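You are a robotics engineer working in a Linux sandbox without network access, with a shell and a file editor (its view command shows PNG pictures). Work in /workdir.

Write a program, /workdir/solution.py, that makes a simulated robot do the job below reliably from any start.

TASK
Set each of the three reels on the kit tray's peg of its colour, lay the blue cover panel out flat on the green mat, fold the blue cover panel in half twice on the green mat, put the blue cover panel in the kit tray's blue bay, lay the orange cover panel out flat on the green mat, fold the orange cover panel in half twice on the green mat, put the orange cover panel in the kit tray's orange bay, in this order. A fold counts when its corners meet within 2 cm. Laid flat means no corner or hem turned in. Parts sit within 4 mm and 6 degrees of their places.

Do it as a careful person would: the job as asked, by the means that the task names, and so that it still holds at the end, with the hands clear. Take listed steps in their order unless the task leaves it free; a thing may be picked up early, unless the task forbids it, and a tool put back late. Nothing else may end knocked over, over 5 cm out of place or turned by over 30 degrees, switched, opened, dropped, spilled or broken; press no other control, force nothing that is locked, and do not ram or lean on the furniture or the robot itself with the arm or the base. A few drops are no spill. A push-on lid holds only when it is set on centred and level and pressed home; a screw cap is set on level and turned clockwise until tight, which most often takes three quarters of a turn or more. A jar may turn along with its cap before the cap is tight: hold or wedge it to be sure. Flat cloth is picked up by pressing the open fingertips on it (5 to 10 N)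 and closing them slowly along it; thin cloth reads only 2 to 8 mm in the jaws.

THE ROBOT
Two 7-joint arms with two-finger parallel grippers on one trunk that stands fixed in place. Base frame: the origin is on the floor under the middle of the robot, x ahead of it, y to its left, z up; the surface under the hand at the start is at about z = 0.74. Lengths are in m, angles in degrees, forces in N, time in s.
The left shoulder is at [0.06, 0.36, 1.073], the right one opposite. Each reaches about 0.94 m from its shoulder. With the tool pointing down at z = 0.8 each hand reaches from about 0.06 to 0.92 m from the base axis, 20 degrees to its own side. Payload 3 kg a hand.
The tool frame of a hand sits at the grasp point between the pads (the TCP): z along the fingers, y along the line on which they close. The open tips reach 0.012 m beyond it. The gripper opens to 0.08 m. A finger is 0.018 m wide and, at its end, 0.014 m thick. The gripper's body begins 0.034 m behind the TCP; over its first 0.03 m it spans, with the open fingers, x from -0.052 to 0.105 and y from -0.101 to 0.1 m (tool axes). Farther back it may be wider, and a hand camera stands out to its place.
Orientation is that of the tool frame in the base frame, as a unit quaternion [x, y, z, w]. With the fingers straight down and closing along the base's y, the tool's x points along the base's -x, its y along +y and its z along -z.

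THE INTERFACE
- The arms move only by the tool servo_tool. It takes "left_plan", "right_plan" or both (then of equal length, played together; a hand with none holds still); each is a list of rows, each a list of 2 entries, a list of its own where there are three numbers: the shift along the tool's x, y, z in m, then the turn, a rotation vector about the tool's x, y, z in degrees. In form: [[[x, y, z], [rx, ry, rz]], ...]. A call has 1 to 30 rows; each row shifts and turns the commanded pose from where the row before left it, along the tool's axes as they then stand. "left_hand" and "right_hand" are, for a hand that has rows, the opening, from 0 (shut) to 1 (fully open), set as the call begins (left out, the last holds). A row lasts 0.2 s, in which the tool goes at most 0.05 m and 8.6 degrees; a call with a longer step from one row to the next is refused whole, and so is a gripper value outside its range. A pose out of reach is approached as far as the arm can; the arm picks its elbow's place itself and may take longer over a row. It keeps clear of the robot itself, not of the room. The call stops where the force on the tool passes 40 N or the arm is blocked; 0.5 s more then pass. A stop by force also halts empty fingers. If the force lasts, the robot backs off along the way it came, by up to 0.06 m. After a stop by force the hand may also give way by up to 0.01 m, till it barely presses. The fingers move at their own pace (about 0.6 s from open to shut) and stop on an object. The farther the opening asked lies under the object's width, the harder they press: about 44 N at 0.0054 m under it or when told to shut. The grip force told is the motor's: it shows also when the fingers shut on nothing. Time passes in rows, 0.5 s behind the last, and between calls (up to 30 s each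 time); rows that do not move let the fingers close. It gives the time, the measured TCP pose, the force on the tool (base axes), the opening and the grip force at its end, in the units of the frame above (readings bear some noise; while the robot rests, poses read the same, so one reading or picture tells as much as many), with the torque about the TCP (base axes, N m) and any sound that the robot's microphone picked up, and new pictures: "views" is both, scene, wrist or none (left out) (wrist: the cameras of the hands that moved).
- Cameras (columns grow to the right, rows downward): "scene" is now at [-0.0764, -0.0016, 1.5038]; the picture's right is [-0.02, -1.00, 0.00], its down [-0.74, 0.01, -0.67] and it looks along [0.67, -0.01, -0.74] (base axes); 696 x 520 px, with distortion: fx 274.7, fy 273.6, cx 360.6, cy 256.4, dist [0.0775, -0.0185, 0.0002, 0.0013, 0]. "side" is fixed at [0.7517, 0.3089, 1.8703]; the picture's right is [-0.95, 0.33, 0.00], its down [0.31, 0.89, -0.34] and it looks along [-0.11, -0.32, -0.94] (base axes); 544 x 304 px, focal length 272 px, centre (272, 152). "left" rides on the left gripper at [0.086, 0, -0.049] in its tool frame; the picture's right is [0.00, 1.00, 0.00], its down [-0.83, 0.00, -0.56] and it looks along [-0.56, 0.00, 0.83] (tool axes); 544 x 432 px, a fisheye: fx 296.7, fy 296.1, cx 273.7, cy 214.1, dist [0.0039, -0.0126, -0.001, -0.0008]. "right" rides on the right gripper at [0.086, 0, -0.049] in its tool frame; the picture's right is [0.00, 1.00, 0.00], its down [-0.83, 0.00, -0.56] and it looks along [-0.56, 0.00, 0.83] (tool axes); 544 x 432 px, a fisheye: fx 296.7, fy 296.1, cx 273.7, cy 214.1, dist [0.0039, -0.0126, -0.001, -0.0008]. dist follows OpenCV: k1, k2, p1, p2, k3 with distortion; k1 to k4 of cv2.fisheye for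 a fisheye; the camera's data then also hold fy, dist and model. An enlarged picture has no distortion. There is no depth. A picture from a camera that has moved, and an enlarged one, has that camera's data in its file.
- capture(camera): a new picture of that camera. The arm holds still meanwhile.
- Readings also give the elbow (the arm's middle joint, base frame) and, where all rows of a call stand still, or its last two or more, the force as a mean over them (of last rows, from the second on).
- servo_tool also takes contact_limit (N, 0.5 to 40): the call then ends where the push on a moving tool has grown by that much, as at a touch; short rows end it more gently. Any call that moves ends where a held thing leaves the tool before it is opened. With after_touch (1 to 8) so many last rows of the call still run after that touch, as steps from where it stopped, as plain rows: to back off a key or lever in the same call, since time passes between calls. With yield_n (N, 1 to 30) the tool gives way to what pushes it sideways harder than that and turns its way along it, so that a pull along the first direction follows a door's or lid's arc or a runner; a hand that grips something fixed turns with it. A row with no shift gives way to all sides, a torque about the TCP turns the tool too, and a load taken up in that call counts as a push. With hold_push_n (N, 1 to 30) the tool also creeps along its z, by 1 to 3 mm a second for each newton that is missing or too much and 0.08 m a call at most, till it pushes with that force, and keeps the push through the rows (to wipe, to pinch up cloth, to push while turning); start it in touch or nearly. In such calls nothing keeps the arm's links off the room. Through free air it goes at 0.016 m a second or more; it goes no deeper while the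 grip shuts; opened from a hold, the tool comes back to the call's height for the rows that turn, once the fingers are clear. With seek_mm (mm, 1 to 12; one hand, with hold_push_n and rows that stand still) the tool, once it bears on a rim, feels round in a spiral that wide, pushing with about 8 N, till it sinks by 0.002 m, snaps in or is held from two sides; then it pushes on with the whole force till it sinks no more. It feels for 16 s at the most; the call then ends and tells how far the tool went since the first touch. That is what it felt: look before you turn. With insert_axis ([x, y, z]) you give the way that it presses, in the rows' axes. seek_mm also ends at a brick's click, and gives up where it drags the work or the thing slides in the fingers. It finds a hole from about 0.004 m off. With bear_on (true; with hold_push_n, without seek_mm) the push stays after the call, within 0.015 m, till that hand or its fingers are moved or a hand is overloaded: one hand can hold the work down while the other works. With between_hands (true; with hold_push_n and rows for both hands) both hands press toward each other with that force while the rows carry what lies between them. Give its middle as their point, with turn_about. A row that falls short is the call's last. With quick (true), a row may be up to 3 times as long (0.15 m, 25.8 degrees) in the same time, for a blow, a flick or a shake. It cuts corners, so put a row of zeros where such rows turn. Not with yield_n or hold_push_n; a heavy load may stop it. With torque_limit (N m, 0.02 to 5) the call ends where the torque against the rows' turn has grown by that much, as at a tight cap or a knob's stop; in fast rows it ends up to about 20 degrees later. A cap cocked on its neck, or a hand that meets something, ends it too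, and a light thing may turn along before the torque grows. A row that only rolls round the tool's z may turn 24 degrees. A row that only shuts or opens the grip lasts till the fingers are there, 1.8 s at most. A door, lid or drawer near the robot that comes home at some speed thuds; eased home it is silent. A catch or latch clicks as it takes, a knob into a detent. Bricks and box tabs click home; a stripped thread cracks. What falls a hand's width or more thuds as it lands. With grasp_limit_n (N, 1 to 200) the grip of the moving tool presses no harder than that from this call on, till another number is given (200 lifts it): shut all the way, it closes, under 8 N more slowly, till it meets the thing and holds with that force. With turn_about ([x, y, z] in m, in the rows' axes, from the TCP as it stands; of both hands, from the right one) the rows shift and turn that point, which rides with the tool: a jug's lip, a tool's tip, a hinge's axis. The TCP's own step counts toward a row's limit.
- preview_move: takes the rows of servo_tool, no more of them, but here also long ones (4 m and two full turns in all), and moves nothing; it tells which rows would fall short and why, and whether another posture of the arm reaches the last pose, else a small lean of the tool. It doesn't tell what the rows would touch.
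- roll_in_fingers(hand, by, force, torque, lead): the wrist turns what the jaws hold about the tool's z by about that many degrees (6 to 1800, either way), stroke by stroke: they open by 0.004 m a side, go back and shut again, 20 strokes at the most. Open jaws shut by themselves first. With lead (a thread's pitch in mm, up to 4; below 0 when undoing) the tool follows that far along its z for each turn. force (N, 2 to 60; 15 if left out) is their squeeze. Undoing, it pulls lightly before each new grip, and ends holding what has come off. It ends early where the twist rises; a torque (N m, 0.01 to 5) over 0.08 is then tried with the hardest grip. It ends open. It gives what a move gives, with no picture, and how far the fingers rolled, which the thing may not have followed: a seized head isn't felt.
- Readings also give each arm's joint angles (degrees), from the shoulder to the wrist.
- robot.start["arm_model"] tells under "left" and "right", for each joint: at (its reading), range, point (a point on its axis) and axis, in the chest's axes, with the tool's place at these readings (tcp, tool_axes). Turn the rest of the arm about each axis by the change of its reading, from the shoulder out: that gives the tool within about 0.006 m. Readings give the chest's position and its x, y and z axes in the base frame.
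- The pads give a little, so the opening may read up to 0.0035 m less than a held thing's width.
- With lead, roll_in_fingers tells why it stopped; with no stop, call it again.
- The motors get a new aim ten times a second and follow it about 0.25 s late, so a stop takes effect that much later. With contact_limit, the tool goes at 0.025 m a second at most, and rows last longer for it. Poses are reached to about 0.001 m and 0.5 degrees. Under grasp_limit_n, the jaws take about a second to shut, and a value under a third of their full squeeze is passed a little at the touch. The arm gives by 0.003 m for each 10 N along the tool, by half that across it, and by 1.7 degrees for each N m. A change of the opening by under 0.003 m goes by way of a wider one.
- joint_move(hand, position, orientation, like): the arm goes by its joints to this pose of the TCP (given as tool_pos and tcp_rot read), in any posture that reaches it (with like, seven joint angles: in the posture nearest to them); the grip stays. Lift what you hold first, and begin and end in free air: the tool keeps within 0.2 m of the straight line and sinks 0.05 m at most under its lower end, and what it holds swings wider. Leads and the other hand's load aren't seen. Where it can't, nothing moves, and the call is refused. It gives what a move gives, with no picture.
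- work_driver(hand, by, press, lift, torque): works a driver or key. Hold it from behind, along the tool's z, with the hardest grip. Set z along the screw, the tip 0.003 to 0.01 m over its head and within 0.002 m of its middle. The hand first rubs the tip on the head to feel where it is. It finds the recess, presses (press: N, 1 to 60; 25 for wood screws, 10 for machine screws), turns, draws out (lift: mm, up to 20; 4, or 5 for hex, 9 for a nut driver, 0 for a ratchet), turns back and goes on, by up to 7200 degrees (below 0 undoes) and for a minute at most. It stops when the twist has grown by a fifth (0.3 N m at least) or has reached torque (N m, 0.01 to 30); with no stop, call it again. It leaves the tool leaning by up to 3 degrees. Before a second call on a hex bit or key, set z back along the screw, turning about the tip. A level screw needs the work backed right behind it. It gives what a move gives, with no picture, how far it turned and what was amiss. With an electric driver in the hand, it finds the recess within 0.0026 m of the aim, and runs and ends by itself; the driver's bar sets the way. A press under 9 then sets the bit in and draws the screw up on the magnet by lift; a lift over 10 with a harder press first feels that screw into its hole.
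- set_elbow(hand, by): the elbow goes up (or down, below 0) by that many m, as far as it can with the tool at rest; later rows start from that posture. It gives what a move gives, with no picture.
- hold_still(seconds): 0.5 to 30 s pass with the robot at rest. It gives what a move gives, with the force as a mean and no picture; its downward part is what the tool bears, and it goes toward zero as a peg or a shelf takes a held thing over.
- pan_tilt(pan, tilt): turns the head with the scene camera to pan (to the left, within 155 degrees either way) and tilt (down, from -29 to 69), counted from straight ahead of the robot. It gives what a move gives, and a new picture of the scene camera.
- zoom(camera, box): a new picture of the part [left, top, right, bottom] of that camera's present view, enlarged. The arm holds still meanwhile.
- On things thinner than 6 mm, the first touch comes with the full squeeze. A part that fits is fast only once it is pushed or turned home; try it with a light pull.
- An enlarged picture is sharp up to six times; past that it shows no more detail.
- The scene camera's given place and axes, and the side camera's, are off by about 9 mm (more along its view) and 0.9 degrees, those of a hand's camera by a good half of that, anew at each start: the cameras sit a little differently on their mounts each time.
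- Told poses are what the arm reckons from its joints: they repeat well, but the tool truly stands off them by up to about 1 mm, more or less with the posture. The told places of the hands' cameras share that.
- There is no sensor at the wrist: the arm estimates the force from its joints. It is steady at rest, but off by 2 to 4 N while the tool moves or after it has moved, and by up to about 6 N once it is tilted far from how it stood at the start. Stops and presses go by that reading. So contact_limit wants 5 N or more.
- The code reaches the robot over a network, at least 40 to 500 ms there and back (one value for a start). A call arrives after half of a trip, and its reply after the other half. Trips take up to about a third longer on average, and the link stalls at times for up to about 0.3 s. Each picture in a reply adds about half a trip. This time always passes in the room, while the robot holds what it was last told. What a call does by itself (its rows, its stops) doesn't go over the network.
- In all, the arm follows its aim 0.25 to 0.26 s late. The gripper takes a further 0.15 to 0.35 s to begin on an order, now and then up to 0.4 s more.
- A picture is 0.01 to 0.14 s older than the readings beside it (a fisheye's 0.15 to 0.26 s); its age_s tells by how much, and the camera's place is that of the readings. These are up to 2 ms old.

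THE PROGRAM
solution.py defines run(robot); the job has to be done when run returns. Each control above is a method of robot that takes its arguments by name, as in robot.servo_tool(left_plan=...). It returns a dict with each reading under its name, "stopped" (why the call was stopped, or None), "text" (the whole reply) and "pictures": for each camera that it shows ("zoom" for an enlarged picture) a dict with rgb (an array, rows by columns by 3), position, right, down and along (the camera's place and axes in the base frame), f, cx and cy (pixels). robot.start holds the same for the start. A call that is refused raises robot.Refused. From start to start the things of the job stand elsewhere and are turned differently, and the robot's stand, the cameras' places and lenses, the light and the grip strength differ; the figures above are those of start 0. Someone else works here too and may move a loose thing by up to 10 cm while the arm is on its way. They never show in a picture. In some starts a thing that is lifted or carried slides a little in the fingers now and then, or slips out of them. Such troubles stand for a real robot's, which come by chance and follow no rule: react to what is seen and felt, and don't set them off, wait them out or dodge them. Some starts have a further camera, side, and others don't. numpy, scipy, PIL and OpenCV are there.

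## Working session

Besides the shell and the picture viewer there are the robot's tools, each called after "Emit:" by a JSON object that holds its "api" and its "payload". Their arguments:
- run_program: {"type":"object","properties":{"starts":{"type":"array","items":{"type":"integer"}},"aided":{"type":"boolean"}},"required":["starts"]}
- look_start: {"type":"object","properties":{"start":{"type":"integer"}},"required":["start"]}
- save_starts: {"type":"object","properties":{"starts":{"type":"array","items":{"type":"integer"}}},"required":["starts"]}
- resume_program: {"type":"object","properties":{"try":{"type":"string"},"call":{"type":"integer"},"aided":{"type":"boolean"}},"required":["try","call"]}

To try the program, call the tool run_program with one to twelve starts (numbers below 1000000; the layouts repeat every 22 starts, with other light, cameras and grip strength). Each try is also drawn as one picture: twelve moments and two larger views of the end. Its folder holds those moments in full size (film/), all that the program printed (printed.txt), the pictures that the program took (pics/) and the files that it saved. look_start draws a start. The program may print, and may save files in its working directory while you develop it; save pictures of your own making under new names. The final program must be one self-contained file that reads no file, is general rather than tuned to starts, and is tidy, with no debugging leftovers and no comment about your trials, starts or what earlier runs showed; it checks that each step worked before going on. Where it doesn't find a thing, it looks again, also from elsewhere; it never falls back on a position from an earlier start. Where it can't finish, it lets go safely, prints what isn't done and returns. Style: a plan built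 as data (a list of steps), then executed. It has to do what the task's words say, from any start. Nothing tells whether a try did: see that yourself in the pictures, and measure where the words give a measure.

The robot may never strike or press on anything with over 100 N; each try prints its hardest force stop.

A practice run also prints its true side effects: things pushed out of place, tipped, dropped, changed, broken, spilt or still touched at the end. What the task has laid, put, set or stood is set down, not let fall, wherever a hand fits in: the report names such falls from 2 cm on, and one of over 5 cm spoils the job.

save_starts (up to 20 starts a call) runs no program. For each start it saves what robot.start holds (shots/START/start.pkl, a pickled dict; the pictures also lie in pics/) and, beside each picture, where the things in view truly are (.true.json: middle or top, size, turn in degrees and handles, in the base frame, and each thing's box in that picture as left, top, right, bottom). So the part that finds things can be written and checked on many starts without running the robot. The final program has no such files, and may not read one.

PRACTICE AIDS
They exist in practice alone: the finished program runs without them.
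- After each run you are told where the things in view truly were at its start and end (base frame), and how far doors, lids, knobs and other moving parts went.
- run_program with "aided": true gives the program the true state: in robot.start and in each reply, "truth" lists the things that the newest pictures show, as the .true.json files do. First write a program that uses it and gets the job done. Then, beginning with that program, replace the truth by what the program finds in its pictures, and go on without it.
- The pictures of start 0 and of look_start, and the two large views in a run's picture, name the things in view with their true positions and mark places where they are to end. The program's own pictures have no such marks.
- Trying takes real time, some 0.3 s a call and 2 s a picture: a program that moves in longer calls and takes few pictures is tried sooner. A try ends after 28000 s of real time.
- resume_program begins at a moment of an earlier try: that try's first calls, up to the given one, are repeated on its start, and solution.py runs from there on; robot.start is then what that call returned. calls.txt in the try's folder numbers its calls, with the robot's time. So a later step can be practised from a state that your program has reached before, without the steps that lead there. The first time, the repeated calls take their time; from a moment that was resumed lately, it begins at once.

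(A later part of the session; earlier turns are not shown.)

Emit:
{"api": "run_program", "payload": {"starts": [18,40,62,84,106,128,150,172], "aided": true}}

```text
start 18: the program ran to its end; ended at 414 s after 324 calls; force stops 3, the hardest at 42 N; side effects: none; picture: runs/066_start18/film.png
truly, at the start (base frame, m): kit tray middle [0.573, -0.461, 0.775], turned 93.0 degrees; orange thread reel middle [0.721, -0.237, 0.765], turned -95.0 degrees; blue thread reel middle [0.789, -0.08, 0.765], turned 156.0 degrees; elastic reel middle [0.707, -0.064, 0.757], turned -94.0 degrees; blue cover panel middle [0.401, 0.231, 0.738], its own corners [[0.272, 0.398, 0.693], [0.281, 0.058, 0.713], [0.547, 0.068, 0.742], [0.524, 0.409, 0.741]], 98% lying open; green mat top [0.49, -0.085, 0.742], turned -90.0 degrees; kit tray's blue bay top [0.688, -0.454, 0.744], turned 93.0 degrees; orange cover panel middle [0.664, 0.266, 0.741], its own corners [[0.789, 0.074, 0.74], [0.827, 0.413, 0.74], [0.548, 0.452, 0.741], [0.51, 0.113, 0.743]], 100% lying open; kit tray's orange bay top [0.458, -0.467, 0.744], turned 93.0 degrees
truly, at the end (base frame, m): kit tray middle [0.573, -0.461, 0.775], turned 93.0 degrees; orange thread reel middle [0.725, -0.239, 0.765], turned -101.0 degrees; blue thread reel middle [0.789, -0.08, 0.765], turned 156.0 degrees; elastic reel middle [0.707, -0.064, 0.757], turned -94.0 degrees; blue cover panel middle [0.474, -0.111, 0.745], its own corners [[0.327, 0.056, 0.755], [0.365, -0.247, 0.742], [0.604, -0.261, 0.748], [0.593, 0.046, 0.756]], 94% lying open; green mat top [0.49, -0.085, 0.742], turned -90.0 degrees; kit tray's blue bay top [0.688, -0.454, 0.744], turned 93.0 degrees; orange cover panel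 middle [0.771, 0.305, 0.74], its own corners [[0.921, 0.132, 0.74], [0.911, 0.473, 0.74], [0.629, 0.472, 0.741], [0.639, 0.132, 0.74]], 100% lying open; kit tray's orange bay top [0.458, -0.467, 0.744], turned 93.0 degrees
truly, parts that move: top grey cabinet drawer slides from 0 (shut) to 315 (open) mm: 0 at the start, 0 to 0 on the way, 0 at the end

start 40: the program ran to its end; ended at 399 s after 319 calls; force stops 3, the hardest at 45 N; side effects: none; picture: runs/066_start40/film.png
truly, at the start (base frame, m): kit tray middle [0.573, -0.461, 0.775], turned 93.0 degrees; orange thread reel middle [0.721, -0.237, 0.765], turned -95.0 degrees; blue thread reel middle [0.789, -0.08, 0.765], turned 156.0 degrees; elastic reel middle [0.707, -0.064, 0.757], turned -94.0 degrees; blue cover panel middle [0.401, 0.231, 0.738], its own corners [[0.272, 0.398, 0.693], [0.281, 0.058, 0.713], [0.547, 0.068, 0.742], [0.524, 0.409, 0.741]], 98% lying open; green mat top [0.49, -0.085, 0.742], turned -90.0 degrees; kit tray's blue bay top [0.688, -0.454, 0.744], turned 93.0 degrees; orange cover panel middle [0.664, 0.266, 0.741], its own corners [[0.789, 0.074, 0.74], [0.827, 0.413, 0.74], [0.548, 0.452, 0.741], [0.51, 0.113, 0.743]], 100% lying open; kit tray's orange bay top [0.458, -0.467, 0.744], turned 93.0 degrees
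truly, at the end (base frame, m): kit tray middle [0.573, -0.461, 0.775], turned 93.0 degrees; orange thread reel middle [0.728, -0.238, 0.765], turned -95.0 degrees; blue thread reel middle [0.789, -0.08, 0.765], turned 156.0 degrees; elastic reel middle [0.707, -0.064, 0.757], turned -94.0 degrees; blue cover panel middle [0.491, -0.089, 0.743], its own corners [[0.354, 0.081, 0.756], [0.365, -0.236, 0.751], [0.622, -0.263, 0.742], [0.62, 0.065, 0.752]], 100% lying open; green mat top [0.49, -0.085, 0.742], turned -90.0 degrees; kit tray's blue bay top [0.688, -0.454, 0.744], turned 93.0 degrees; orange cover panel middle [0.771, 0.304, 0.74], its own corners [[0.922, 0.131, 0.74], [0.912, 0.472, 0.74], [0.63, 0.471, 0.741], [0.64, 0.131, 0.74]], 100% lying open; kit tray's orange bay top [0.458, -0.467, 0.744], turned 93.0 degrees
truly, parts that move: top grey cabinet drawer slides from 0 (shut) to 315 (open) mm: 0 at the start, 0 to 0 on the way, 0 at the end

start 62: the program ran to its end; ended at 401 s after 324 calls; force stops 5, the hardest at 45 N; side effects: none; picture: runs/066_start62/film.png
truly, at the start (base frame, m): kit tray middle [0.573, -0.461, 0.775], turned 93.0 degrees; orange thread reel middle [0.721, -0.237, 0.765], turned -95.0 degrees; blue thread reel middle [0.789, -0.08, 0.765], turned 156.0 degrees; elastic reel middle [0.707, -0.064, 0.757], turned -94.0 degrees; blue cover panel middle [0.401, 0.231, 0.738], its own corners [[0.272, 0.398, 0.693], [0.281, 0.058, 0.713], [0.547, 0.068, 0.742], [0.524, 0.409, 0.741]], 98% lying open; green mat top [0.49, -0.085, 0.742], turned -90.0 degrees; kit tray's blue bay top [0.688, -0.454, 0.744], turned 93.0 degrees; orange cover panel middle [0.664, 0.266, 0.741], its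 own corners [[0.789, 0.074, 0.74], [0.827, 0.413, 0.74], [0.548, 0.452, 0.741], [0.51, 0.113, 0.743]], 100% lying open; kit tray's orange bay top [0.458, -0.467, 0.744], turned 93.0 degrees
truly, at the end (base frame, m): kit tray middle [0.573, -0.461, 0.775], turned 93.0 degrees; orange thread reel middle [0.751, -0.237, 0.765], turned -95.0 degrees; blue thread reel middle [0.789, -0.08, 0.765], turned 156.0 degrees; elastic reel middle [0.707, -0.064, 0.757], turned -94.0 degrees; blue cover panel middle [0.503, -0.119, 0.743], its own corners [[0.388, 0.073, 0.745], [0.357, -0.257, 0.742], [0.616, -0.288, 0.74], [0.639, 0.015, 0.75]], 99% lying open; green mat top [0.49, -0.085, 0.742], turned -90.0 degrees; kit tray's blue bay top [0.688, -0.454, 0.744], turned 93.0 degrees; orange cover panel middle [0.771, 0.305, 0.74], its own corners [[0.921, 0.131, 0.74], [0.912, 0.473, 0.74], [0.63, 0.472, 0.741], [0.64, 0.132, 0.74]], 100% lying open; kit tray's orange bay top [0.458, -0.467, 0.744], turned 93.0 degrees
truly, parts that move: top grey cabinet drawer slides from 0 (shut) to 315 (open) mm: 0 at the start, 0 to 0 on the way, 0 at the end

start 84: the program ran to its end; ended at 441 s after 325 calls; force stops 0; side effects: none; picture: runs/066_start84/film.png
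truly, at the start (base frame, m): kit tray middle [0.573, -0.461, 0.775], turned 93.0 degrees; orange thread reel middle [0.721, -0.237, 0.765], turned -95.0 degrees; blue thread reel middle [0.789, -0.08, 0.765], turned 156.0 degrees; elastic reel middle [0.707, -0.064, 0.757], turned -94.0 degrees; blue cover panel middle [0.401, 0.231, 0.738], its own corners [[0.272, 0.398, 0.693], [0.281, 0.058, 0.713], [0.547, 0.068, 0.742], [0.524, 0.409, 0.741]], 98% lying open; green mat top [0.49, -0.085, 0.742], turned -90.0 degrees; kit tray's blue bay top [0.688, -0.454, 0.744], turned 93.0 degrees; orange cover panel middle [0.664, 0.266, 0.741], its own corners [[0.789, 0.074, 0.74], [0.827, 0.413, 0.74], [0.548, 0.452, 0.741], [0.51, 0.113, 0.743]], 100% lying open; kit tray's orange bay top [0.458, -0.467, 0.744], turned 93.0 degrees
truly, at the end (base frame, m): kit tray middle [0.573, -0.461, 0.775], turned 93.0 degrees; orange thread reel middle [0.721, -0.237, 0.765], turned -95.0 degrees; blue thread reel middle [0.789, -0.08, 0.765], turned 156.0 degrees; elastic reel middle [0.707, -0.064, 0.757], turned -94.0 degrees; blue cover panel middle [0.477, -0.085, 0.744], its own corners [[0.302, 0.058, 0.74], [0.377, -0.255, 0.744], [0.638, -0.221, 0.76], [0.556, 0.075, 0.758]], 97% lying open; green mat top [0.49, -0.085, 0.742], turned -90.0 degrees; kit tray's blue bay top [0.688, -0.454, 0.744], turned 93.0 degrees; orange cover panel middle [0.771, 0.303, 0.74], its own corners [[0.922, 0.131, 0.74], [0.911, 0.472, 0.74], [0.629, 0.47, 0.741], [0.64, 0.13, 0.74]], 100% lying open; kit tray's orange bay top [0.458, -0.467, 0.744], turned 93.0 degrees
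truly, parts that move: top grey cabinet drawer slides from 0 (shut) to 315 (open) mm: 0 at the start, 0 to 0 on the way, 0 at the end

start 106: the program ran to its end; ended at 553 s after 325 calls; force stops 0; side effects: none; picture: runs/066_start106/film.png
truly, at the start (base frame, m): kit tray middle [0.573, -0.461, 0.775], turned 93.0 degrees; orange thread reel middle [0.721, -0.237, 0.765], turned -95.0 degrees; blue thread reel middle [0.789, -0.08, 0.765], turned 156.0 degrees; elastic reel middle [0.707, -0.064, 0.757], turned -94.0 degrees; blue cover panel middle [0.401, 0.231, 0.738], its own corners [[0.272, 0.398, 0.693], [0.281, 0.058, 0.713], [0.547, 0.068, 0.742], [0.524, 0.409, 0.741]], 98% lying open; green mat top [0.49, -0.085, 0.742], turned -90.0 degrees; kit tray's blue bay top [0.688, -0.454, 0.744], turned 93.0 degrees; orange cover panel middle [0.664, 0.266, 0.741], its own corners [[0.789, 0.074, 0.74], [0.827, 0.413, 0.74], [0.548, 0.452, 0.741], [0.51, 0.113, 0.743]], 100% lying open; kit tray's orange bay top [0.458, -0.467, 0.744], turned 93.0 degrees
truly, at the end (base frame, m): kit tray middle [0.573, -0.461, 0.775], turned 93.0 degrees; orange thread reel middle [0.754, -0.235, 0.765], turned -100.0 degrees; blue thread reel middle [0.789, -0.08, 0.765], turned 156.0 degrees; elastic reel middle [0.707, -0.064, 0.757], turned -94.0 degrees; blue cover panel middle [0.475, -0.113, 0.743], its own corners [[0.311, 0.033, 0.749], [0.359, -0.256, 0.742], [0.626, -0.264, 0.746], [0.577, 0.052, 0.758]], 98% lying open; green mat top [0.49, -0.085, 0.742], turned -90.0 degrees; kit tray's blue bay top [0.688, -0.454, 0.744], turned 93.0 degrees; orange cover panel middle [0.772, 0.304, 0.74], its own corners [[0.921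, 0.13, 0.74], [0.913, 0.471, 0.74], [0.631, 0.471, 0.741], [0.639, 0.131, 0.74]], 100% lying open; kit tray's orange bay top [0.458, -0.467, 0.744], turned 93.0 degrees
truly, parts that move: top grey cabinet drawer slides from 0 (shut) to 315 (open) mm: 0 at the start, 0 to 0 on the way, 0 at the end

start 128: the program ran to its end; ended at 416 s after 325 calls; force stops 0; side effects: none; picture: runs/066_start128/film.png
truly, at the start (base frame, m): kit tray middle [0.573, -0.461, 0.775], turned 93.0 degrees; orange thread reel middle [0.721, -0.237, 0.765], turned -95.0 degrees; blue thread reel middle [0.789, -0.08, 0.765], turned 156.0 degrees; elastic reel middle [0.707, -0.064, 0.757], turned -94.0 degrees; blue cover panel middle [0.401, 0.231, 0.738], its own corners [[0.272, 0.398, 0.693], [0.281, 0.058, 0.713], [0.547, 0.068, 0.742], [0.524, 0.409, 0.741]], 98% lying open; green mat top [0.49, -0.085, 0.742], turned -90.0 degrees; kit tray's blue bay top [0.688, -0.454, 0.744], turned 93.0 degrees; orange cover panel middle [0.664, 0.266, 0.741], its own corners [[0.789, 0.074, 0.74], [0.827, 0.413, 0.74], [0.548, 0.452, 0.741], [0.51, 0.113, 0.743]], 100% lying open; kit tray's orange bay top [0.458, -0.467, 0.744], turned 93.0 degrees
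truly, at the end (base frame, m): kit tray middle [0.573, -0.461, 0.775], turned 93.0 degrees; orange thread reel middle [0.736, -0.212, 0.765], turned -81.0 degrees; blue thread reel middle [0.789, -0.08, 0.765], turned 156.0 degrees; elastic reel middle [0.707, -0.064, 0.757], turned -94.0 degrees; blue cover panel middle [0.51, -0.108, 0.744], its own corners [[0.383, 0.072, 0.753], [0.359, -0.254, 0.742], [0.622, -0.252, 0.742], [0.642, 0.037, 0.742]], 98% lying open; green mat top [0.49, -0.085, 0.742], turned -90.0 degrees; kit tray's blue bay top [0.688, -0.454, 0.744], turned 93.0 degrees; orange cover panel middle [0.772, 0.304, 0.74], its own corners [[0.923, 0.132, 0.74], [0.911, 0.473, 0.74], [0.629, 0.47, 0.741], [0.641, 0.13, 0.74]], 100% lying open; kit tray's orange bay top [0.458, -0.467, 0.744], turned 93.0 degrees
truly, parts that move: top grey cabinet drawer slides from 0 (shut) to 315 (open) mm: 0 at the start, 0 to 0 on the way, 0 at the end

start 150: the program ran to its end; ended at 406 s after 324 calls; force stops 5, the hardest at 40 N; side effects: none; picture: runs/066_start150/film.png
truly, at the start (base frame, m): kit tray middle [0.573, -0.46, 0.775], turned 93.0 degrees; orange thread reel middle [0.721, -0.237, 0.765], turned -95.0 degrees; blue thread reel middle [0.789, -0.08, 0.765], turned 156.0 degrees; elastic reel middle [0.707, -0.064, 0.757], turned -94.0 degrees; blue cover panel middle [0.401, 0.231, 0.738], its own corners [[0.272, 0.398, 0.693], [0.281, 0.058, 0.713], [0.547, 0.069, 0.742], [0.524, 0.409, 0.741]], 98% lying open; green mat top [0.49, -0.085, 0.742], turned -90.0 degrees; kit tray's blue bay top [0.689, -0.454, 0.744], turned 93.0 degrees; orange cover panel middle [0.664, 0.266, 0.741], its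 own corners [[0.789, 0.074, 0.74], [0.827, 0.413, 0.74], [0.547, 0.452, 0.741], [0.51, 0.113, 0.743]], 100% lying open; kit tray's orange bay top [0.458, -0.467, 0.744], turned 93.0 degrees
truly, at the end (base frame, m): kit tray middle [0.573, -0.46, 0.775], turned 93.0 degrees; orange thread reel middle [0.752, -0.233, 0.765], turned -98.0 degrees; blue thread reel middle [0.789, -0.08, 0.765], turned 156.0 degrees; elastic reel middle [0.707, -0.064, 0.757], turned -94.0 degrees; blue cover panel middle [0.484, -0.072, 0.745], its own corners [[0.339, 0.053, 0.742], [0.363, -0.233, 0.742], [0.637, -0.219, 0.748], [0.588, 0.09, 0.752]], 95% lying open; green mat top [0.49, -0.085, 0.742], turned -90.0 degrees; kit tray's blue bay top [0.689, -0.454, 0.744], turned 93.0 degrees; orange cover panel middle [0.771, 0.304, 0.74], its own corners [[0.922, 0.131, 0.74], [0.912, 0.472, 0.74], [0.63, 0.471, 0.741], [0.64, 0.131, 0.74]], 100% lying open; kit tray's orange bay top [0.458, -0.467, 0.744], turned 93.0 degrees
truly, parts that move: top grey cabinet drawer slides from 0 (shut) to 315 (open) mm: 0 at the start, 0 to 0 on the way, 0 at the end

start 172: the program ran to its end; ended at 467 s after 328 calls; force stops 0; side effects: none; picture: runs/066_start172/film.png
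truly, at the start (base frame, m): kit tray middle [0.573, -0.461, 0.775], turned 93.0 degrees; orange thread reel middle [0.721, -0.237, 0.765], turned -95.0 degrees; blue thread reel middle [0.789, -0.08, 0.765], turned 156.0 degrees; elastic reel middle [0.707, -0.064, 0.757], turned -94.0 degrees; blue cover panel middle [0.401, 0.231, 0.738], its own corners [[0.272, 0.398, 0.693], [0.281, 0.058, 0.713], [0.547, 0.068, 0.742], [0.524, 0.409, 0.741]], 98% lying open; green mat top [0.49, -0.085, 0.742], turned -90.0 degrees; kit tray's blue bay top [0.688, -0.454, 0.744], turned 93.0 degrees; orange cover panel middle [0.664, 0.266, 0.741], its own corners [[0.789, 0.074, 0.74], [0.827, 0.413, 0.74], [0.548, 0.452, 0.741], [0.51, 0.113, 0.743]], 100% lying open; kit tray's orange bay top [0.458, -0.467, 0.744], turned 93.0 degrees
truly, at the end (base frame, m): kit tray middle [0.573, -0.461, 0.775], turned 93.0 degrees; orange thread reel middle [0.745, -0.24, 0.757], turned -90.0 degrees; blue thread reel middle [0.789, -0.08, 0.765], turned 156.0 degrees; elastic reel middle [0.707, -0.064, 0.757], turned -94.0 degrees; blue cover panel middle [0.501, -0.086, 0.743], its own corners [[0.345, 0.058, 0.756], [0.38, -0.247, 0.742], [0.65, -0.238, 0.742], [0.612, 0.078, 0.742]], 98% lying open; green mat top [0.49, -0.085, 0.742], turned -90.0 degrees; kit tray's blue bay top [0.688, -0.454, 0.744], turned 93.0 degrees; orange cover panel middle [0.771, 0.304, 0.74], its own corners [[0.922, 0.131, 0.74], [0.911, 0.473, 0.74], [0.629, 0.471, 0.741], [0.64, 0.131, 0.74]], 100% lying open; kit tray's orange bay top [0.458, -0.467, 0.744], turned 93.0 degrees
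truly, parts that move: top grey cabinet drawer slides from 0 (shut) to 315 (open) mm: 0 at the start, 0 to 0 on the way, 0 at the end
```

```bash
cd /workdir; cat runs/066_*/trace.txt | grep -E ">> T" | sed -E 's/^\[[0-9]+ t[0-9]+ w[0-9]+\] >> T //' | sort -k6,6 -k9,9 -k11,11 -k7,7 | sed -E 's/lean //; s/push /p/; s/sunk /s/; s/F /F/; s/w /w/' ; cat runs/066_*/trace.txt | grep -E "trouble|STOP" | cut -c1-150
```

```text
1 l 3 r0.62 1.2 1.2 p2 F3 3 s0.3 w0.0 | 2,12,2 2,10,6 2,10,5 2,10,6
3 r 1 r0.32 1.2 1.2 p2 F3 4 s0.4 w0.0 | 2,13,0 0,12,0 0,12,0 0,12,0
8 l 0 r0.41 1.2 1.2 p2 F3 2 s-0.0 w1.6 | 2,-10,12 27,-9,24 19,-9,19 7,-12,15
8 l 0 r0.42 1.2 1.2 p2 F3 2 s0.1 w1.5 | 3,-10,11 27,-7,22 19,-10,17 10,-11,15
1 l 3 r0.59 1.2 10 p2 F3 2 s0.3 w0.0 | 1,12,2 2,10,7 1,11,2 1,11,6
1 l 3 r0.62 1.2 10 p2 F3 4 s0.1 w0.0 | 3,11,2 2,11,4 2,11,3 2,11,4
5 l 3 r0.57 1.2 10 p2 F3 3 s0.2 w1.6 | 9,-12,7 25,0,24 18,4,15 10,-1,15
6 r 2 r0.59 1.2 10 p2 F3 2 s0.3 w1.6 | 4,12,0 18,5,22 17,6,17 3,7,10
1 l 3 r0.62 1.2 1.2 p2 F8 6 s-0.3 w0.0 | 1,12,1 2,10,6 2,10,6 2,10,6
2 r 2 r0.57 1.2 1.2 p2 F8 8 s-0.4 w9.4 | 1,-12,0 16,-7,25 15,-4,2 -17,-5,2
7 r 1 r0.34 1.2 1.2 p2 F8 -0 s1.6 w0.0 | -4,-13,0 -4,-13,0 -4,-13,0 -4,-13,0
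8 l 0 r0.42 1.2 1.2 p2 F8 8 s-0.2 w0.0 | 1,-13,3 3,-14,3 3,-14,3 3,-14,3
10 r 2 r0.59 1.2 10 p2 F8 8 s0.3 w0.0 | 0,-12,0 0,-12,0 -1,-11,0 -1,-11,0
2 r 2 r0.57 1.2 10 p2 F8 6 s-0.5 w1.5 | -0,-12,0 15,-8,26 19,-7,1 2,-8,0
6 r 2 r0.59 1.2 10 p2 F8 8 s-0.3 w1.6 | 6,14,0 19,7,23 17,8,18 2,9,7
7 r 1 r0.32 1.2 10 p2 F8 10 s-0.5 w1.5 | 3,-12,0 18,-4,26 21,7,1 14,1,7
0 l 0 r0.40 1.2 1.2 p6 F3 3 s0.3 w1.6 | 6,-12,0 22,-6,27 22,-7,17 3,-9,11
10 r 2 r0.58 1.2 1.2 p6 F3 3 s0.4 w0.0 | 6,-14,5 1,-14,6 1,-14,4 1,-14,6
7 r 1 r0.33 1.2 1.2 p6 F3 1 s-0.3 w1.5 | 14,-2,1 20,3,21 23,1,24 -17,-7,2
9 l 3 r0.61 1.2 1.2 p6 F3 3 s0.1 w1.6 | 7,11,7 25,5,25 25,-3,14 6,2,16
11 r 1 r0.33 1.2 10 p6 F3 0 s1.6 w1.7 | 8,9,0 7,10,0 -3,14,0 -17,11,0
11 r 1 r0.34 1.2 10 p6 F3 3 s0.3 w1.8 | 7,13,1 16,10,13 24,5,2 4,7,2
2 r 2 r0.57 1.2 10 p6 F3 4 s-0.3 w0.0 | 6,-12,2 -0,-12,0 -0,-12,0 -0,-12,0
2 r 2 r0.57 1.2 10 p6 F3 4 s0.7 w0.0 | 8,-12,2 1,-11,0 -0,-11,0 -0,-11,0
0 l 0 r0.40 1.2 1.2 p6 F8 8 s-0.5 w1.5 | 5,-12,0 23,-7,27 33,-5,25 -2,-9,16
10 r 2 r0.55 1.2 1.2 p6 F8 5 s-0.2 w2.2 | 4,-12,5 20,1,33 24,2,17 -6,-3,6
10 r 2 r0.55 1.2 1.2 p6 F8 6 s-1.1 w1.9 | 1,-14,0 1,-13,0 -4,-9,0 -10,-9,-2
3 r 1 r0.33 1.2 1.2 p6 F8 8 s-0.3 w1.7 | 4,12,0 16,9,14 24,5,0 3,4,0
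1 l 3 r0.61 1.2 10 p6 F8 6 s-0.6 w0.0 | 5,13,1 2,12,3 1,12,3 1,12,3
11 r 1 r0.32 1.2 10 p6 F8 6 s0.4 w0.0 | -3,10,0 -2,8,0 -5,8,0 -6,8,0
3 r 1 r0.32 1.2 10 p6 F8 8 s-0.3 w1.8 | 6,12,2 14,10,13 23,5,1 3,6,2
5 l 3 r0.64 1.2 10 p6 F8 6 s-0.0 w0.0 | 13,-11,4 12,-6,16 9,2,2 10,-0,9
4 l 0 r0.40 2 10 p2 F3 3 s0.5 w1.8 | 5,12,16 23,11,26 20,12,9 6,13,9
4 l 0 r0.41 2 10 p2 F3 3 s0.3 w1.6 | 2,14,10 20,15,21 18,15,12 7,15,11
7 r 1 r0.34 2 10 p2 F3 2 s0.3 w0.0 | 6,-11,2 0,-11,0 0,-11,0 0,-11,0
8 l 0 r0.41 2 10 p2 F3 3 s0.2 w1.8 | 2,-12,0 19,-6,28 18,-8,19 -1,-9,9
11 r 1 r0.33 2 2 p2 F3 3 s0.3 w0.0 | 8,12,3 4,13,2 0,13,0 0,13,0
8 l 0 r0.40 2 2 p2 F3 3 s0.7 w1.8 | 1,-23,-2 9,-23,18 14,-24,29 -15,-26,3
9 l 3 r0.58 2 2 p2 F3 5 s1.2 w0.0 | -2,15,13 -6,15,13 -6,15,14 -6,15,14
9 l 3 r0.62 2 2 p2 F3 2 s0.3 w2.0 | 3,12,13 18,9,29 20,4,1 -3,0,0
0 l 0 r0.41 2 10 p2 F8 7 s0.1 w1.6 | 2,-12,0 17,-10,20 18,-8,13 7,-8,14
10 r 2 r0.57 2 10 p2 F8 7 s0.7 w1.8 | -2,-22,4 7,-25,19 15,-19,30 -8,-22,17
5 l 3 r0.63 2 10 p2 F8 6 s-0.1 w1.8 | 3,-11,4 22,-4,28 16,5,19 0,-6,10
7 r 1 r0.32 2 10 p2 F8 7 s0.1 w3.1 | 0,-13,3 12,-14,25 17,-7,24 -11,-14,3
1 l 3 r0.62 2 2 p2 F8 5 s0.1 w0.0 | 1,12,1 2,10,6 2,10,5 2,10,5
10 r 2 r0.56 2 2 p2 F8 7 s-0.1 w0.0 | 3,-13,7 1,-13,4 1,-13,4 1,-13,4
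11 r 1 r0.35 2 2 p2 F8 9 s0.3 w2.0 | 3,9,15 20,10,31 20,11,5 -7,11,0
6 r 2 r0.59 2 2 p2 F8 6 s0.9 w1.9 | 1,15,1 28,14,16 18,16,2 2,17,0
0 l 0 r0.41 2 10 p6 F3 4 s0.3 w1.5 | 7,-13,0 23,-7,27 21,-9,17 3,-10,11
6 r 2 r0.58 2 10 p6 F3 3 s0.2 w7.0 | 7,11,3 18,10,15 25,6,0 -8,7,0
9 l 3 r0.59 2 10 p6 F3 4 s0.5 w3.5 | 8,12,12 22,12,28 21,12,7 -11,13,10
9 l 3 r0.65 2 10 p6 F3 4 s0.3 w2.3 | 5,17,8 20,9,29 23,4,6 -1,6,4
1 l 3 r0.62 2 2 p6 F3 3 s0.2 w0.0 | 5,12,1 3,9,8 2,9,8 2,10,7
11 r 1 r0.34 2 2 p6 F3 3 s1.6 w0.0 | -5,17,10 -1,14,9 -1,14,9 -1,14,9
7 r 1 r0.33 2 2 p6 F3 5 s0.3 w2.2 | 4,-12,3 18,-12,21 23,-2,16 -11,-4,0
9 l 3 r0.55 2 2 p6 F3 5 s1.5 w0.0 | 12,17,8 4,16,13 4,16,13 0,15,16
10 r 2 r0.56 2 10 p6 F8 9 s-0.2 w0.0 | 3,-12,3 1,-12,0 1,-12,0 1,-12,0
10 r 2 r0.57 2 10 p6 F8 7 s-0.1 w2.1 | 4,-17,6 19,-11,20 23,-1,0 10,-2,0
3 r 1 r0.33 2 10 p6 F8 8 s0.4 w3.1 | 5,12,2 21,7,19 25,-3,0 2,-6,0
4 l 0 r0.40 2 10 p6 F8 12 s-0.2 w2.1 | 6,13,2 22,11,24 24,8,0 -4,6,-2
3 r 1 r0.32 2 2 p6 F8 10 s0.3 w1.9 | 6,11,3 17,8,16 24,-3,1 -2,1,0
3 r 1 r0.32 2 2 p6 F8 8 s0.0 w1.5 | 7,11,2 16,8,15 23,5,1 3,5,1
4 l 0 r0.41 2 2 p6 F8 10 s-0.9 w1.6 | 0,13,1 26,8,23 22,6,1 14,4,12
4 l 0 r0.41 2 2 p6 F8 7 s-0.3 w0.0 | 3,12,0 4,12,2 2,11,1 2,11,1
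0 l 0 r0.40 3.5 10 p2 F3 3 s0.7 w0.0 | 2,-12,0 2,-13,0 2,-13,0 2,-13,0
11 r 1 r0.34 3.5 10 p2 F3 -1 s1.7 w0.0 | 1,18,0 1,18,0 1,18,0 1,19,0
2 r 2 r0.58 3.5 10 p2 F3 5 s1.0 w0.0 | -0,-12,0 1,-12,0 1,-12,0 1,-12,0
5 l 3 r0.64 3.5 10 p2 F3 5 s0.5 w1.5 | 7,-11,7 24,2,25 20,9,1 15,1,5
2 r 2 r0.58 3.5 3.5 p2 F3 5 s1.3 w0.0 | -0,-12,0 -0,-13,0 -0,-13,0 -0,-13,0
5 l 3 r0.61 3.5 3.5 p2 F3 4 s0.4 w1.6 | 10,-11,9 26,1,23 19,3,6 9,-3,14
5 l 3 r0.63 3.5 3.5 p2 F3 4 s0.4 w0.0 | 5,-11,8 2,-11,6 1,-11,5 2,-11,7
8 l 0 r0.40 3.5 3.5 p2 F3 4 s0.6 w1.6 | -0,-12,8 17,-12,27 18,-10,19 6,-13,15
5 l 3 r0.66 3.5 10 p2 F8 6 s0.3 w2.6 | 4,-11,6 24,-2,22 18,7,16 3,-6,14
7 r 1 r0.33 3.5 10 p2 F8 10 s1.1 w1.3 | 0,-12,0 17,-5,22 17,6,17 3,-11,13
9 l 3 r0.63 3.5 10 p2 F8 9 s0.7 w0.0 | 3,13,5 1,13,7 -0,14,7 -0,14,7
1 l 3 r0.62 3.5 3.5 p2 F8 10 s0.6 w0.0 | -0,12,1 2,10,6 2,10,6 2,10,6
3 r 1 r0.32 3.5 3.5 p2 F8 9 s0.8 w0.0 | 2,12,0 1,12,0 1,12,0 1,12,0
3 r 1 r0.33 3.5 3.5 p2 F8 8 s0.5 w0.0 | 1,12,0 1,12,0 1,12,0 1,12,0
6 r 2 r0.58 3.5 3.5 p2 F8 10 s2.0 w1.6 | 1,13,0 16,11,19 18,10,11 6,11,10
0 l 0 r0.39 3.5 10 p6 F3 6 s0.9 w0.0 | 5,-12,0 3,-13,1 2,-13,0 2,-13,1
0 l 0 r0.40 3.5 10 p6 F3 6 s0.3 w0.0 | 5,-12,0 3,-12,0 3,-12,0 3,-12,0
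8 l 0 r0.42 3.5 10 p6 F3 4 s0.5 w9.0 | 5,-9,15 17,-7,35 30,-6,0 7,-11,0
9 l 3 r0.62 3.5 10 p6 F3 5 s1.3 w0.0 | 6,19,9 -0,16,10 -0,15,10 -0,15,10
11 r 1 r0.34 3.5 3.5 p6 F3 0 s1.5 w0.0 | 6,12,0 1,13,9 1,8,0 1,12,0
4 l 0 r0.41 3.5 3.5 p6 F3 1 s-0.8 w4.6 | 2,12,7 18,11,23 23,13,10 -10,13,3
4 l 0 r0.42 3.5 3.5 p6 F3 3 s0.6 w0.0 | 6,12,11 1,15,3 1,15,3 1,15,3
4 l 0 r0.43 3.5 3.5 p6 F3 6 s0.7 w0.0 | 5,13,0 3,12,2 2,12,1 2,12,1
5 l 3 r0.57 3.5 10 p6 F8 7 s0.9 w0.0 | 12,-3,18 28,7,24 26,18,3 25,15,12
6 r 2 r0.59 3.5 10 p6 F8 11 s2.5 w0.0 | 0,12,0 0,12,0 -3,11,0 -17,9,0
7 r 1 r0.33 3.5 10 p6 F8 3 s0.8 w1.9 | 5,-13,0 20,-8,17 24,-2,0 -0,-3,0
8 l 0 r0.43 3.5 10 p6 F8 8 s0.5 w1.6 | 2,-12,0 22,-5,28 21,-10,14 7,-10,12
0 l 0 r0.40 3.5 3.5 p6 F8 9 s0.2 w0.0 | 2,-12,0 3,-13,0 3,-13,0 3,-13,0
2 r 2 r0.57 3.5 3.5 p6 F8 6 s0.5 w0.0 | 4,-12,0 1,-11,0 1,-11,0 1,-11,0
2 r 2 r0.57 3.5 3.5 p6 F8 8 s0.4 w0.0 | 2,-12,0 1,-12,0 1,-12,0 1,-12,0
6 r 2 r0.59 3.5 3.5 p6 F8 8 s1.1 w1.8 | 5,11,3 21,6,13 24,4,0 6,2,0
[145 t259 w425] STOP run row 2 (left hand): the held thing left the tool; the commanded pose i l:-120,150,14 y-85 r0.43 F1 w43.9
[143 t193 w325] STOP run row 2 (left hand): the held thing left the tool; the commanded pose i l:-104,140,15 y-89 r0.45 F1 w43.9
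[288 t370 w698] STOP run row 2 (right hand): the held thing left the tool; the commanded pose  r:129,-148,14 y-3 r0.57 F0 w43.9
[119 t162 w257] STOP run row 2 (right hand): the held thing left the tool; the commanded pose  r:-124,-137,15 y1 r0.34 F-1 w44.1
[142 t192 w315] STOP run row 3 (left hand): the force on the tool passed its limit at 40 N (th l:-148,133,12 y-80 r0.42 F9 w44.1
[211 t270 w485] STOP sink row 7 (right hand): the force on the tool passed its limit at 40 N (t r:-85,-149,14 y97 r0.37 F-0 w80.0
[212 t272 w492] STOP sink row 4 (right hand): the force on the tool passed its limit at 40 N (t r:-85,-149,15 y97 r0.37 F0 w80.0
[213 t273 w496] STOP sink row 4 (right hand): the force on the tool passed its limit at 40 N (t r:-85,-149,15 y97 r0.37 F-0 w80.0
[307 t386 w724] STOP sink row 7 (right hand): the force on the tool passed its limit at 40 N (t r:-116,-135,15 y3 r0.34 F0 w44.1
[58 t101 w174] STOP run row 2 (left hand): the held thing left the tool; the commanded pose i l:-133,142,21 y0 r0.43 F8 w1.5
[143 t193 w343] STOP run row 4 (left hand): the force on the tool passed its limit at 42 N (th l:-137,140,15 y-84 r0.42 F1 w43.2
[305 t393 w792] STOP sink row 7 (right hand): the force on the tool passed its limit at 40 N (t r:-105,-148,15 y-3 r0.35 F0 w44.0
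[307 t396 w799] STOP sink row 2 (right hand): the force on the tool passed its limit at 40 N (t r:-104,-147,15 y-4 r0.35 F-1 w44.0
[202 t260 w464] STOP _move2 row 1 (right hand): the force on the tool passed its limit at 45 N (t r:136,-154,24 y93 r0.58 F15 w10.9
[202 t260 w464] >> trouble a move was stopped in row 1 (right hand): the force on the tool passed its limit at 45 N (the readings are from after the s
[209 t272 w481] STOP run row 3 (right hand): the force on the tool passed its limit at 40 N (t r:-96,-152,13 y89 r0.36 F3 w80.0
[282 t358 w658] STOP run row 2 (right hand): the held thing left the tool; the commanded pose  r:122,-146,15 y-6 r0.57 F1 w44.1
[303 t383 w701] STOP run row 1 (right hand): the force on the tool passed its limit at 40 N (t r:-110,-137,14 y-6 r0.35 F4 w43.9
[287 t356 w710] STOP run row 4 (right hand): the force on the tool passed its limit at 43 N (t r:122,-156,12 y-7 r0.56 F1 w80.2
[288 t358 w715] STOP run row 6 (right hand): the force on the tool passed its limit at 43 N (t r:122,-156,12 y-6 r0.56 F-1 w80.2
[289 t360 w720] STOP run row 7 (right hand): the force on the tool passed its limit at 45 N (t r:122,-156,12 y-6 r0.56 F0 w80.2
[291 t361 w726] STOP run row 6 (right hand): the force on the tool passed its limit at 43 N (t r:122,-156,12 y-6 r0.57 F-2 w80.2
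[294 t366 w737] STOP run row 2 (right hand): the held thing left the tool; the commanded pose  r:119,-184,13 y-7 r0.56 F-1 w17.9
[308 t384 w774] STOP run row 3 (right hand): the force on the tool passed its limit at 40 N (t r:-120,-130,14 y-8 r0.34 F-1 w80.2
```

```bash
cd /workdir
cat dev/x1.py; grep -n "def scoop" -A22 dev/lib1.py | head -70; grep -n "def scoop" -A18 dev/src_v1/g_cloth.py | head -50
```

```text
VAR = {0.6659: 0, 0.6409: 1, 0.5927: 2, 0.5776: 3, 0.5211: 4, 0.5643: 5, 0.5245: 6, 0.6151: 7, 0.6556: 8, 0.5004: 9, 0.5286: 10, 0.554: 11}
def mom(arms,h): return attitude(arms.at(h)).inv().apply(arms.state[h+'_moment'])[0]
def tip_height(pitch): a=math.radians(abs(pitch)); return TIP*math.cos(a)+0.009*math.sin(a)
def press(arms, touches, jaws, force):
    arms.move({hand: [raised(q, 0.05), raised(q, 0.02)] for hand, q in touches.items()}, jaws=jaws)
    if 'left' in touches and reach('left', touches['left']) < 0.57 and arms.state['left_elbow'][2] > 1.28:
        arms.call('set_elbow', hand='left', by=1.25 - arms.state['left_elbow'][2])
    arms.move({hand: [raised(q, 0.007), raised(q, 0.002)] for hand, q in touches.items()})
    m0={h:(mom(arms,h),arms.push(h)) for h in touches}
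    sink(arms, {hand: arms.at(hand)[2] - q[2] + force * GIVE for hand, q in touches.items()}, 5)
    for _ in range(2):
        if any(abs(arms.push(hand) - force) > 2.8 for hand in touches):
            sink(arms, {hand: np.clip((force - arms.push(hand)) * GIVE, -0.001, 0.002) for hand in touches}, 2)
    trace('press',hands(),' '.join(f'M{h[0]} {m0[h][0]:.2f}>{mom(arms,h):.2f} F0 {m0[h][1]:.1f} roll {arms.at(h)[5]:.2f}' for h in touches))
def peek(bench,tag,colour='blue',yaw=0,cam=None,at=None):
    if cam: bench.eyes.camera(cam)
    else: c=bench.mat if at is None else at; bench.eyes.head(c-0.2,c+0.2)
    s=state(colour,yaw); trace(tag,s); print(tag,s)
def scoop2(bench, edges, inward, depth, roll):
    arms, jaws = bench.arms, depth + 0.009
    def at(gap):
        return {hand: pose(xy + (depth - gap / 2) * towards(inward), MAT_Z + tip_height(pitch) + (jaws / 2 + 0.007) * math.sin(math.radians(roll)),
                           yaw, pitch, -np.sign(towards(yaw + 90) @ towards(inward)) * roll) for hand, (xy, yaw, pitch) in edges.items()}
    if len(edges)==1: arms.park([h for h in HANDS if h not in edges])
    arms.travel({hand: raised(q, 0.11, -0.05*(len(edges)-1)*towards(q[3])) for hand, q in at(jaws).items()}, jaws=jaws)
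    press(arms, at(jaws), jaws, 8)
    bench.picked.update(at(0))
    gaps = np.linspace(jaws, 0, round(jaws / 0.009) + 1)
    for before, gap in zip(gaps[:-1], gaps[1:]):
        if arms.play({hand: [at(before)[hand], at(gap)[hand]] for hand in edges}, rest=1, jaws=gap, grasp_limit_n=200) and gap > 0:
            sink(arms, {hand: np.clip((8 - arms.push(hand)) * GIVE, 0, 0.002) for hand in edges}, 3)
    arms.wait(edges, 2, jaws=0)
    trace('scoop',hands()); print('scoop',*(f'{arms.width(h)*1000:.1f}' for h in edges))
    if not all(0.0008 < arms.width(h) < 0.012 for h in edges):
        raise Trouble('the fingers did not get hold of the cloth')
def iron(bench, a, b, layers, spots, force=14):
    arms=bench.arms; yaw=wrap(heading(b-a)+90, easy_yaw('right',a),180); z=MAT_Z+TIP+layers*LAYER
    arms.alone('right', pose(a+(b-a)*0.5+spots[0]*unit(b-a),0.86,yaw), jaws=0.08)
    for s in spots:
        q=pose((a+b)/2+s*unit(b-a),z,yaw)
        arms.glide({'right':[raised(q,0.022),raised(q,0.022),raised(q,0.008),raised(q,0.003),q,raised(q,-force*GIVE)]},rest=2)
        trace('pat',hands())
        arms.glide({'right':[raised(q,0.022)]})
def zigzag(bench, colour, sheet, two=True, depth=0.046, inside=0.020):
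    arms=bench.arms; u=towards(sheet.yaw); n=towards(sheet.yaw+90); corner=sheet.corners[2]
    gap=0.131
    lead='left' if two else 'right'
    e={lead:(sheet.edge(corner-0.05*u-inside*n,sheet.yaw), sheet.yaw-90*SIDE[lead], 0)}
    if two: e['right']=(e['left'][0]-gap*n, sheet.yaw+90, -18)
    scoop2(bench,e,sheet.yaw+180,depth,1.7)
    for h in e: bench.eyes.camera(h)
    C,_=own(colour); trace('gripped',*(mm([*turned(c[:2]-arms.at(lead)[:2],-sheet.yaw),c[2]-.742]) for c in C))
    hold=turned(e[lead][0]-corner,-sheet.yaw)-(depth,0)
    def both(xy,path,**k):
        arms.move({h:[pose(xy+(-x,0)-(0,gap*(two and h=='right')),MAT_Z+0.012+z,-90*SIDE[h],e[h][2]) for x,z in path] for h in e},**k)
    here=arms.at(lead)[:2]; start=np.array([bench.mat[0]+0.075,here[1]])
    both(here,[(0.01,0.06)],step=0.025)
    both(start,[(-0.03,0.2),(-0.06,0.26)],step=0.025,rest=2); bench.eyes.camera(lead)
    C,_=own(colour); trace('hang',*(mm([*(c[:2]-arms.at(lead)[:2]),c[2]-arms.at(lead)[2]]) for c in C))
    both(start,[(-0.02,0.215),(0.07,0.17),(0.19,0.075),(0.13,0.10)],step=0.025); bench.eyes.camera(lead)
    C,_=own(colour); trace('flipped',*(mm([*(c[:2]-start),c[2]-.742]) for c in C))
    K=C[np.argsort(C[:,2])[:2],:2].mean(0); goal=K+hold
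    both(goal,[(0.092,0.10),(0.047,0.07),(0.012,0.025),(0,0.012)],step=0.025); bench.eyes.camera(lead)
    C,_=own(colour); trace('placed',*(mm([*(c[:2]-K),c[2]-.742]) for c in C))
    both(goal,[(-0.028,0.012)],step=0.01,jaws=0.06)
    bench.picked.clear(); arms.lift(e,0.86)
    return K-(0.07,0.085)
def stow2(bench, colour, packet, depth=0.04, lean=30):
    arms=bench.arms; bench.overview()
    end, out = bay_grip(bench.tray, colour); way=packet.yaw+180
    edge = packet.edge(packet.middle, way)
    quarter = min((90, -90), key=lambda q: max(twist('right', pose(edge, 0, way + q)), twist('right', pose(end, 0, out + q))))
    scoop2(bench, {'right':(edge, way+quarter, 0)}, way + 180, depth, 2.4)
    peek(bench,' held',colour,0,'right')
    F, held = 0.137 - depth, arms.at('right'); sg=np.sign(quarter)
    at = lambda back, up, roll=0: pose(end - back * towards(out), BAY_Z + bench.rise(bench.tray) + 0.02 + up, out + quarter, 0, -sg*roll)
    high = 0.84 + F
    arms.go('right', pose(held[:2] - 0.01 * towards(way), 0.80, held[3]), pose(held[:2] - 0.06 * towards(way), high, held[3]), step=0.025)
    peek(bench,' hang',colour,0)
    arms.go('right', at(0.06,high-0.764,lean), step=0.025)
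    trace('lean',attitude(arms.at('right')).apply((0,0,1))[:2]@towards(out))
    arms.go('right', at(0.065,0.09,lean), step=0.02); peek(bench,' over',colour,out,at=end)
    arms.go('right', at(0.03,0.055,lean), at(0.008,0.022,lean/2), at(0, 0), step=0.015); peek(bench,' down',colour,out,'right')
    arms.go('right', raised(at(0, 0), 0, 0.018 * towards(out)), step=0.01, jaws=0.045)
    bench.picked.clear()
    arms.lift(['right'], 0.86)
    see_from_above(bench, colour, bench.tray.place((0, BAY_AT[colour])), out)
def run1(robot):
    global INSET,AIM
    V=VAR.get(robot.start['left_tool_pos'][0],0); print('variant',V)
    INSET,AIM=0.0175,([-0.001,0.0015][V%2],0.002)
    bench=Bench(robot)
    for step in make_plan()[:4]: carry_out(bench,*step)
    try:
        sheet=lay_flat(bench,'blue'); fold_once(bench,sheet)
        sheet=see_from_above(bench,'blue',bench.mat+(0,0.02),0)
        if V>=4:
            n=towards(sheet.yaw+90); r=sheet.edge(sheet.middle,sheet.yaw-90)+0.011*n; u=towards(sheet.yaw)
            iron(bench,r-0.14*u,r+0.14*u,2,(-0.085,-0.054,-0.023,0.023,0.054,0.085))
            sheet=see_from_above(bench,'blue',bench.mat+(0,0.02),0)
        mid=zigzag(bench,'blue',sheet,two=V<9,inside=0.02 if V<9 else 0.06)
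        packet=see_from_above(bench,'blue',mid,0)
        stow2(bench,'blue',packet,lean=[0,30,30][V%3])
    except Trouble as t: print('TROUBLE',t)
171:def scoop(b,G,depth=0.046,gap=0.009,roll=1.7,stage=0.009,z=0.7544,end=0.0):
172-    """G: hand -> (edge point, inward normal, yaw, pitch)"""
173-    H=list(G); w=depth+gap
174-    def q(h,x,r=roll):
175-        edge,n,yaw,pitch=G[h]; sgn=np.sign(rot(P([0,0],0,yaw)).as_matrix()[:2,1]@n)
176-        return P(edge+n*(depth-x/2),z+lean(pitch)+(w/2+0.007)*np.sin(np.radians(roll)),yaw,pitch,-sgn*r)
177-    seat(b,{h:q(h,w) for h in H},w); log=[fmt(b,H)]
178-    xs=np.linspace(w,0,int(round(w/stage))+1)
179-    for x0,x in zip(xs[:-1],xs[1:]):
180-        r=path(b,{h:[q(h,x0),q(h,x)] for h in H},tail=1,**hands(H,max(x,end))); log.append(fmt(b,H))
181-        if r['stopped'] and x>0: sink(b,{h:0.002 for h in H},n=3)
182-    b.still(H,2,**hands(H,end)); log.append(fmt(b,H))
183-    print('SCOOP',*log,f'[{b.n}]',flush=True)
184-def pat(b,h,p,yaw,z,w=0.0):
185-    b.move(**{h:[P(p,0.80,yaw)]},**hands([h],w)); b.move(**{h:[P(p,z+0.004,yaw),P(p,z,yaw)]},step=0.008,tail=2); b.rel([h],[0,0,0.04])
186-def R2(a): return Rot.from_euler('z',a,degrees=True).as_matrix()[:2,:2]
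187-def seat(b,poses,w,pre=0.0023,f=8):
188-    H=list(poses)
189-    b.move(**{h:[up(q,0.05),up(q,0.02)] for h,q in poses.items()},**hands(H,w))
190-    elbows(b,H)
191-    b.move(**{h:[up(q,0.007),up(q,0.002)] for h,q in poses.items()})
192-    sink(b,{h:b.q(h)[2]-q[2]+pre+(f-8)*0.0003 for h,q in poses.items()})
193-    for i in range(2):
--
196:def scoop(b,h,edge,n,yaw,depth=0.046,gap=0.009,roll=1.7,stage=0.009,z=0.7544,f=8,soft=0):
197-    H=[h]; w=depth+gap; sgn=np.sign(rot(P([0,0],0,yaw)).as_matrix()[:2,1]@n)
198-    q=lambda x: P(edge+n*(depth-x/2),z+(w/2+0.007)*np.sin(np.radians(roll)),yaw,0,-sgn*roll)
199-    seat(b,{h:q(w)},w,f=f)
200-    inner=lambda: (b.q(h)[:2]-edge)@n+b.w(h)/2
201-    note=lambda: f"{b.w(h)*1000:.1f}:{b.fz(h):.0f}:{(inner()-depth)*1000:.1f}"+('!' if b.last['stopped'] else '')
202-    log=[note(),f"M{np.dot(b.last[h+'_moment'][:2],[n[1],-n[0]]):.2f} r{b.q(h)[5]*-sgn:.1f}"]
203-    if soft:
204-        xs=np.linspace(w,0,16)
205-        for k in range(0,15,5):
206-            path(b,{h:[q(x) for x in xs[k:k+6]]},grasp_limit_n=soft,**hands(H,0)); log.append(note())
207-    else:
208-        xs=np.linspace(w,0,int(round(w/stage))+1)
209-        for x0,x in zip(xs[:-1],xs[1:]):
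210-            r=path(b,{h:[q(x0),q(x)]},tail=1,**hands(H,x)); log.append(note())
211-            if r['stopped'] and x>0: sink(b,{h:0.002},n=3)
212-    b.still(H,2,grasp_limit_n=200,**hands(H,0)); log.append(note())
213-    print('SCOOP',*log,f'[{b.n}]',flush=True)
214-VAR.update({0.6556: 8, 0.5004: 9, 0.5286: 10, 0.554: 11})
215-BLUE='blue cover panel'
216-def elbows(b,H,to=1.25):
217-    for h in H:
218-        q=b.q(h); r=np.hypot(q[0]-0.06,q[1]-0.36*SIDE[h]); e=b.last[h+'_elbow'][2]
--
220:def scoop(b,h,edge,n,yaw,depth=0.046,gap=0.009,roll=1.7,stage=0.009,z=0.7544,f=8,ease=0.02):
221-    H=[h]; w=depth+gap; sgn=np.sign(rot(P([0,0],0,yaw)).as_matrix()[:2,1]@n)
222-    q=lambda x: P(edge+n*(depth-x/2),z+(w/2+0.007)*np.sin(np.radians(roll)),yaw,0,-sgn*roll)
223-    seat(b,{h:q(w)},w,f=f)
224-    note=lambda: f"{b.w(h)*1000:.0f}:{b.fz(h):.0f}"+('!' if b.last['stopped'] else '')
225-    log=[note()]
226-    xs=np.linspace(w,ease,int(round((w-ease)/stage))+1)
227-    for x0,x in zip(xs[:-1],xs[1:]):
228-        r=path(b,{h:[q(x0),q(x)]},tail=1,**hands(H,x)); log.append(note())
229-        if r['stopped'] and x>0: sink(b,{h:0.002},n=3)
230-    if ease: path(b,{h:[q(ease),up(q(ease),0.003)]},tail=1); path(b,{h:[q(ease),q(0)]},tail=1,**hands(H,0))
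231-    b.still(H,2,grasp_limit_n=200,**hands(H,0))
232-    print('SCOOP',*log,f'w={b.w(h)*1000:.1f} [{b.n}]',flush=True)
233-def stack(b,name,tag,K=None):
234-    t=T(b,name); C=np.array(t['own_corners']); D=np.linalg.norm(C[:,None]-C[None],axis=2); m=C.mean(0)
235-    print(f"{tag}[{b.n}] @{m[0]*1000:.0f},{m[1]*1000:.0f}",' '.join(f'{c[0]:.0f},{c[1]:.0f},{c[2]:.0f}' for c in (C-[m[0],m[1],0.742])*1000),f"top {t['top_z']*1000-742:.0f} MAX {D.max()*1000:.0f}",flush=True)
236-def pinch(b,poses,w=0.055,f=8):
237-    H=list(poses); seat(b,poses,w,f=f); log=[fmt(b,H)]
238-    b.still(H,1,grasp_limit_n=1.5*f,**hands(H,0)); log.append(fmt(b,H))
239-    b.still(H,2,grasp_limit_n=200,**hands(H,0)); log.append(fmt(b,H))
240-    print('PINCH',*log,f'[{b.n}]',flush=True)
241-def pair(c,d,a,z,PT=8):
120:def scoop(bench, edge, inward, yaw, depth, roll):
121-    """Pins all layers that far within an edge with one finger while the other slides under them from outside."""
122-    arms, jaws = bench.arms, depth + 0.009
123-    side = np.sign(towards(yaw + 90) @ towards(inward))
124-    z = MAT_Z + TIP + (jaws / 2 + 0.007) * math.sin(math.radians(roll))
125-    at = lambda gap: pose(edge + (depth - gap / 2) * towards(inward), z, yaw, 0, -side * roll)
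126-    arms.alone('right', pose(at(jaws), 0.86, yaw), jaws=jaws)
127-    press(arms, {'right': at(jaws)}, jaws, 8)
128-    bench.picked['right'] = at(0)
129-    gaps = np.linspace(jaws, 0, round(jaws / 0.009) + 1)
130-    for before, gap in zip(gaps[:-1], gaps[1:]):
131-        if arms.play({'right': [at(before), at(gap)]}, rest=1, jaws=gap, grasp_limit_n=200) and gap > 0:
132-            sink(arms, {'right': 0.002}, 3)
133-    arms.wait(['right'], 2, jaws=0)
134-    if not 0.0008 < arms.width('right') < 0.012:
135-        raise Trouble('the fingers did not get hold of the cloth')
136-
137-
138-def fold_once(bench, sheet):
```

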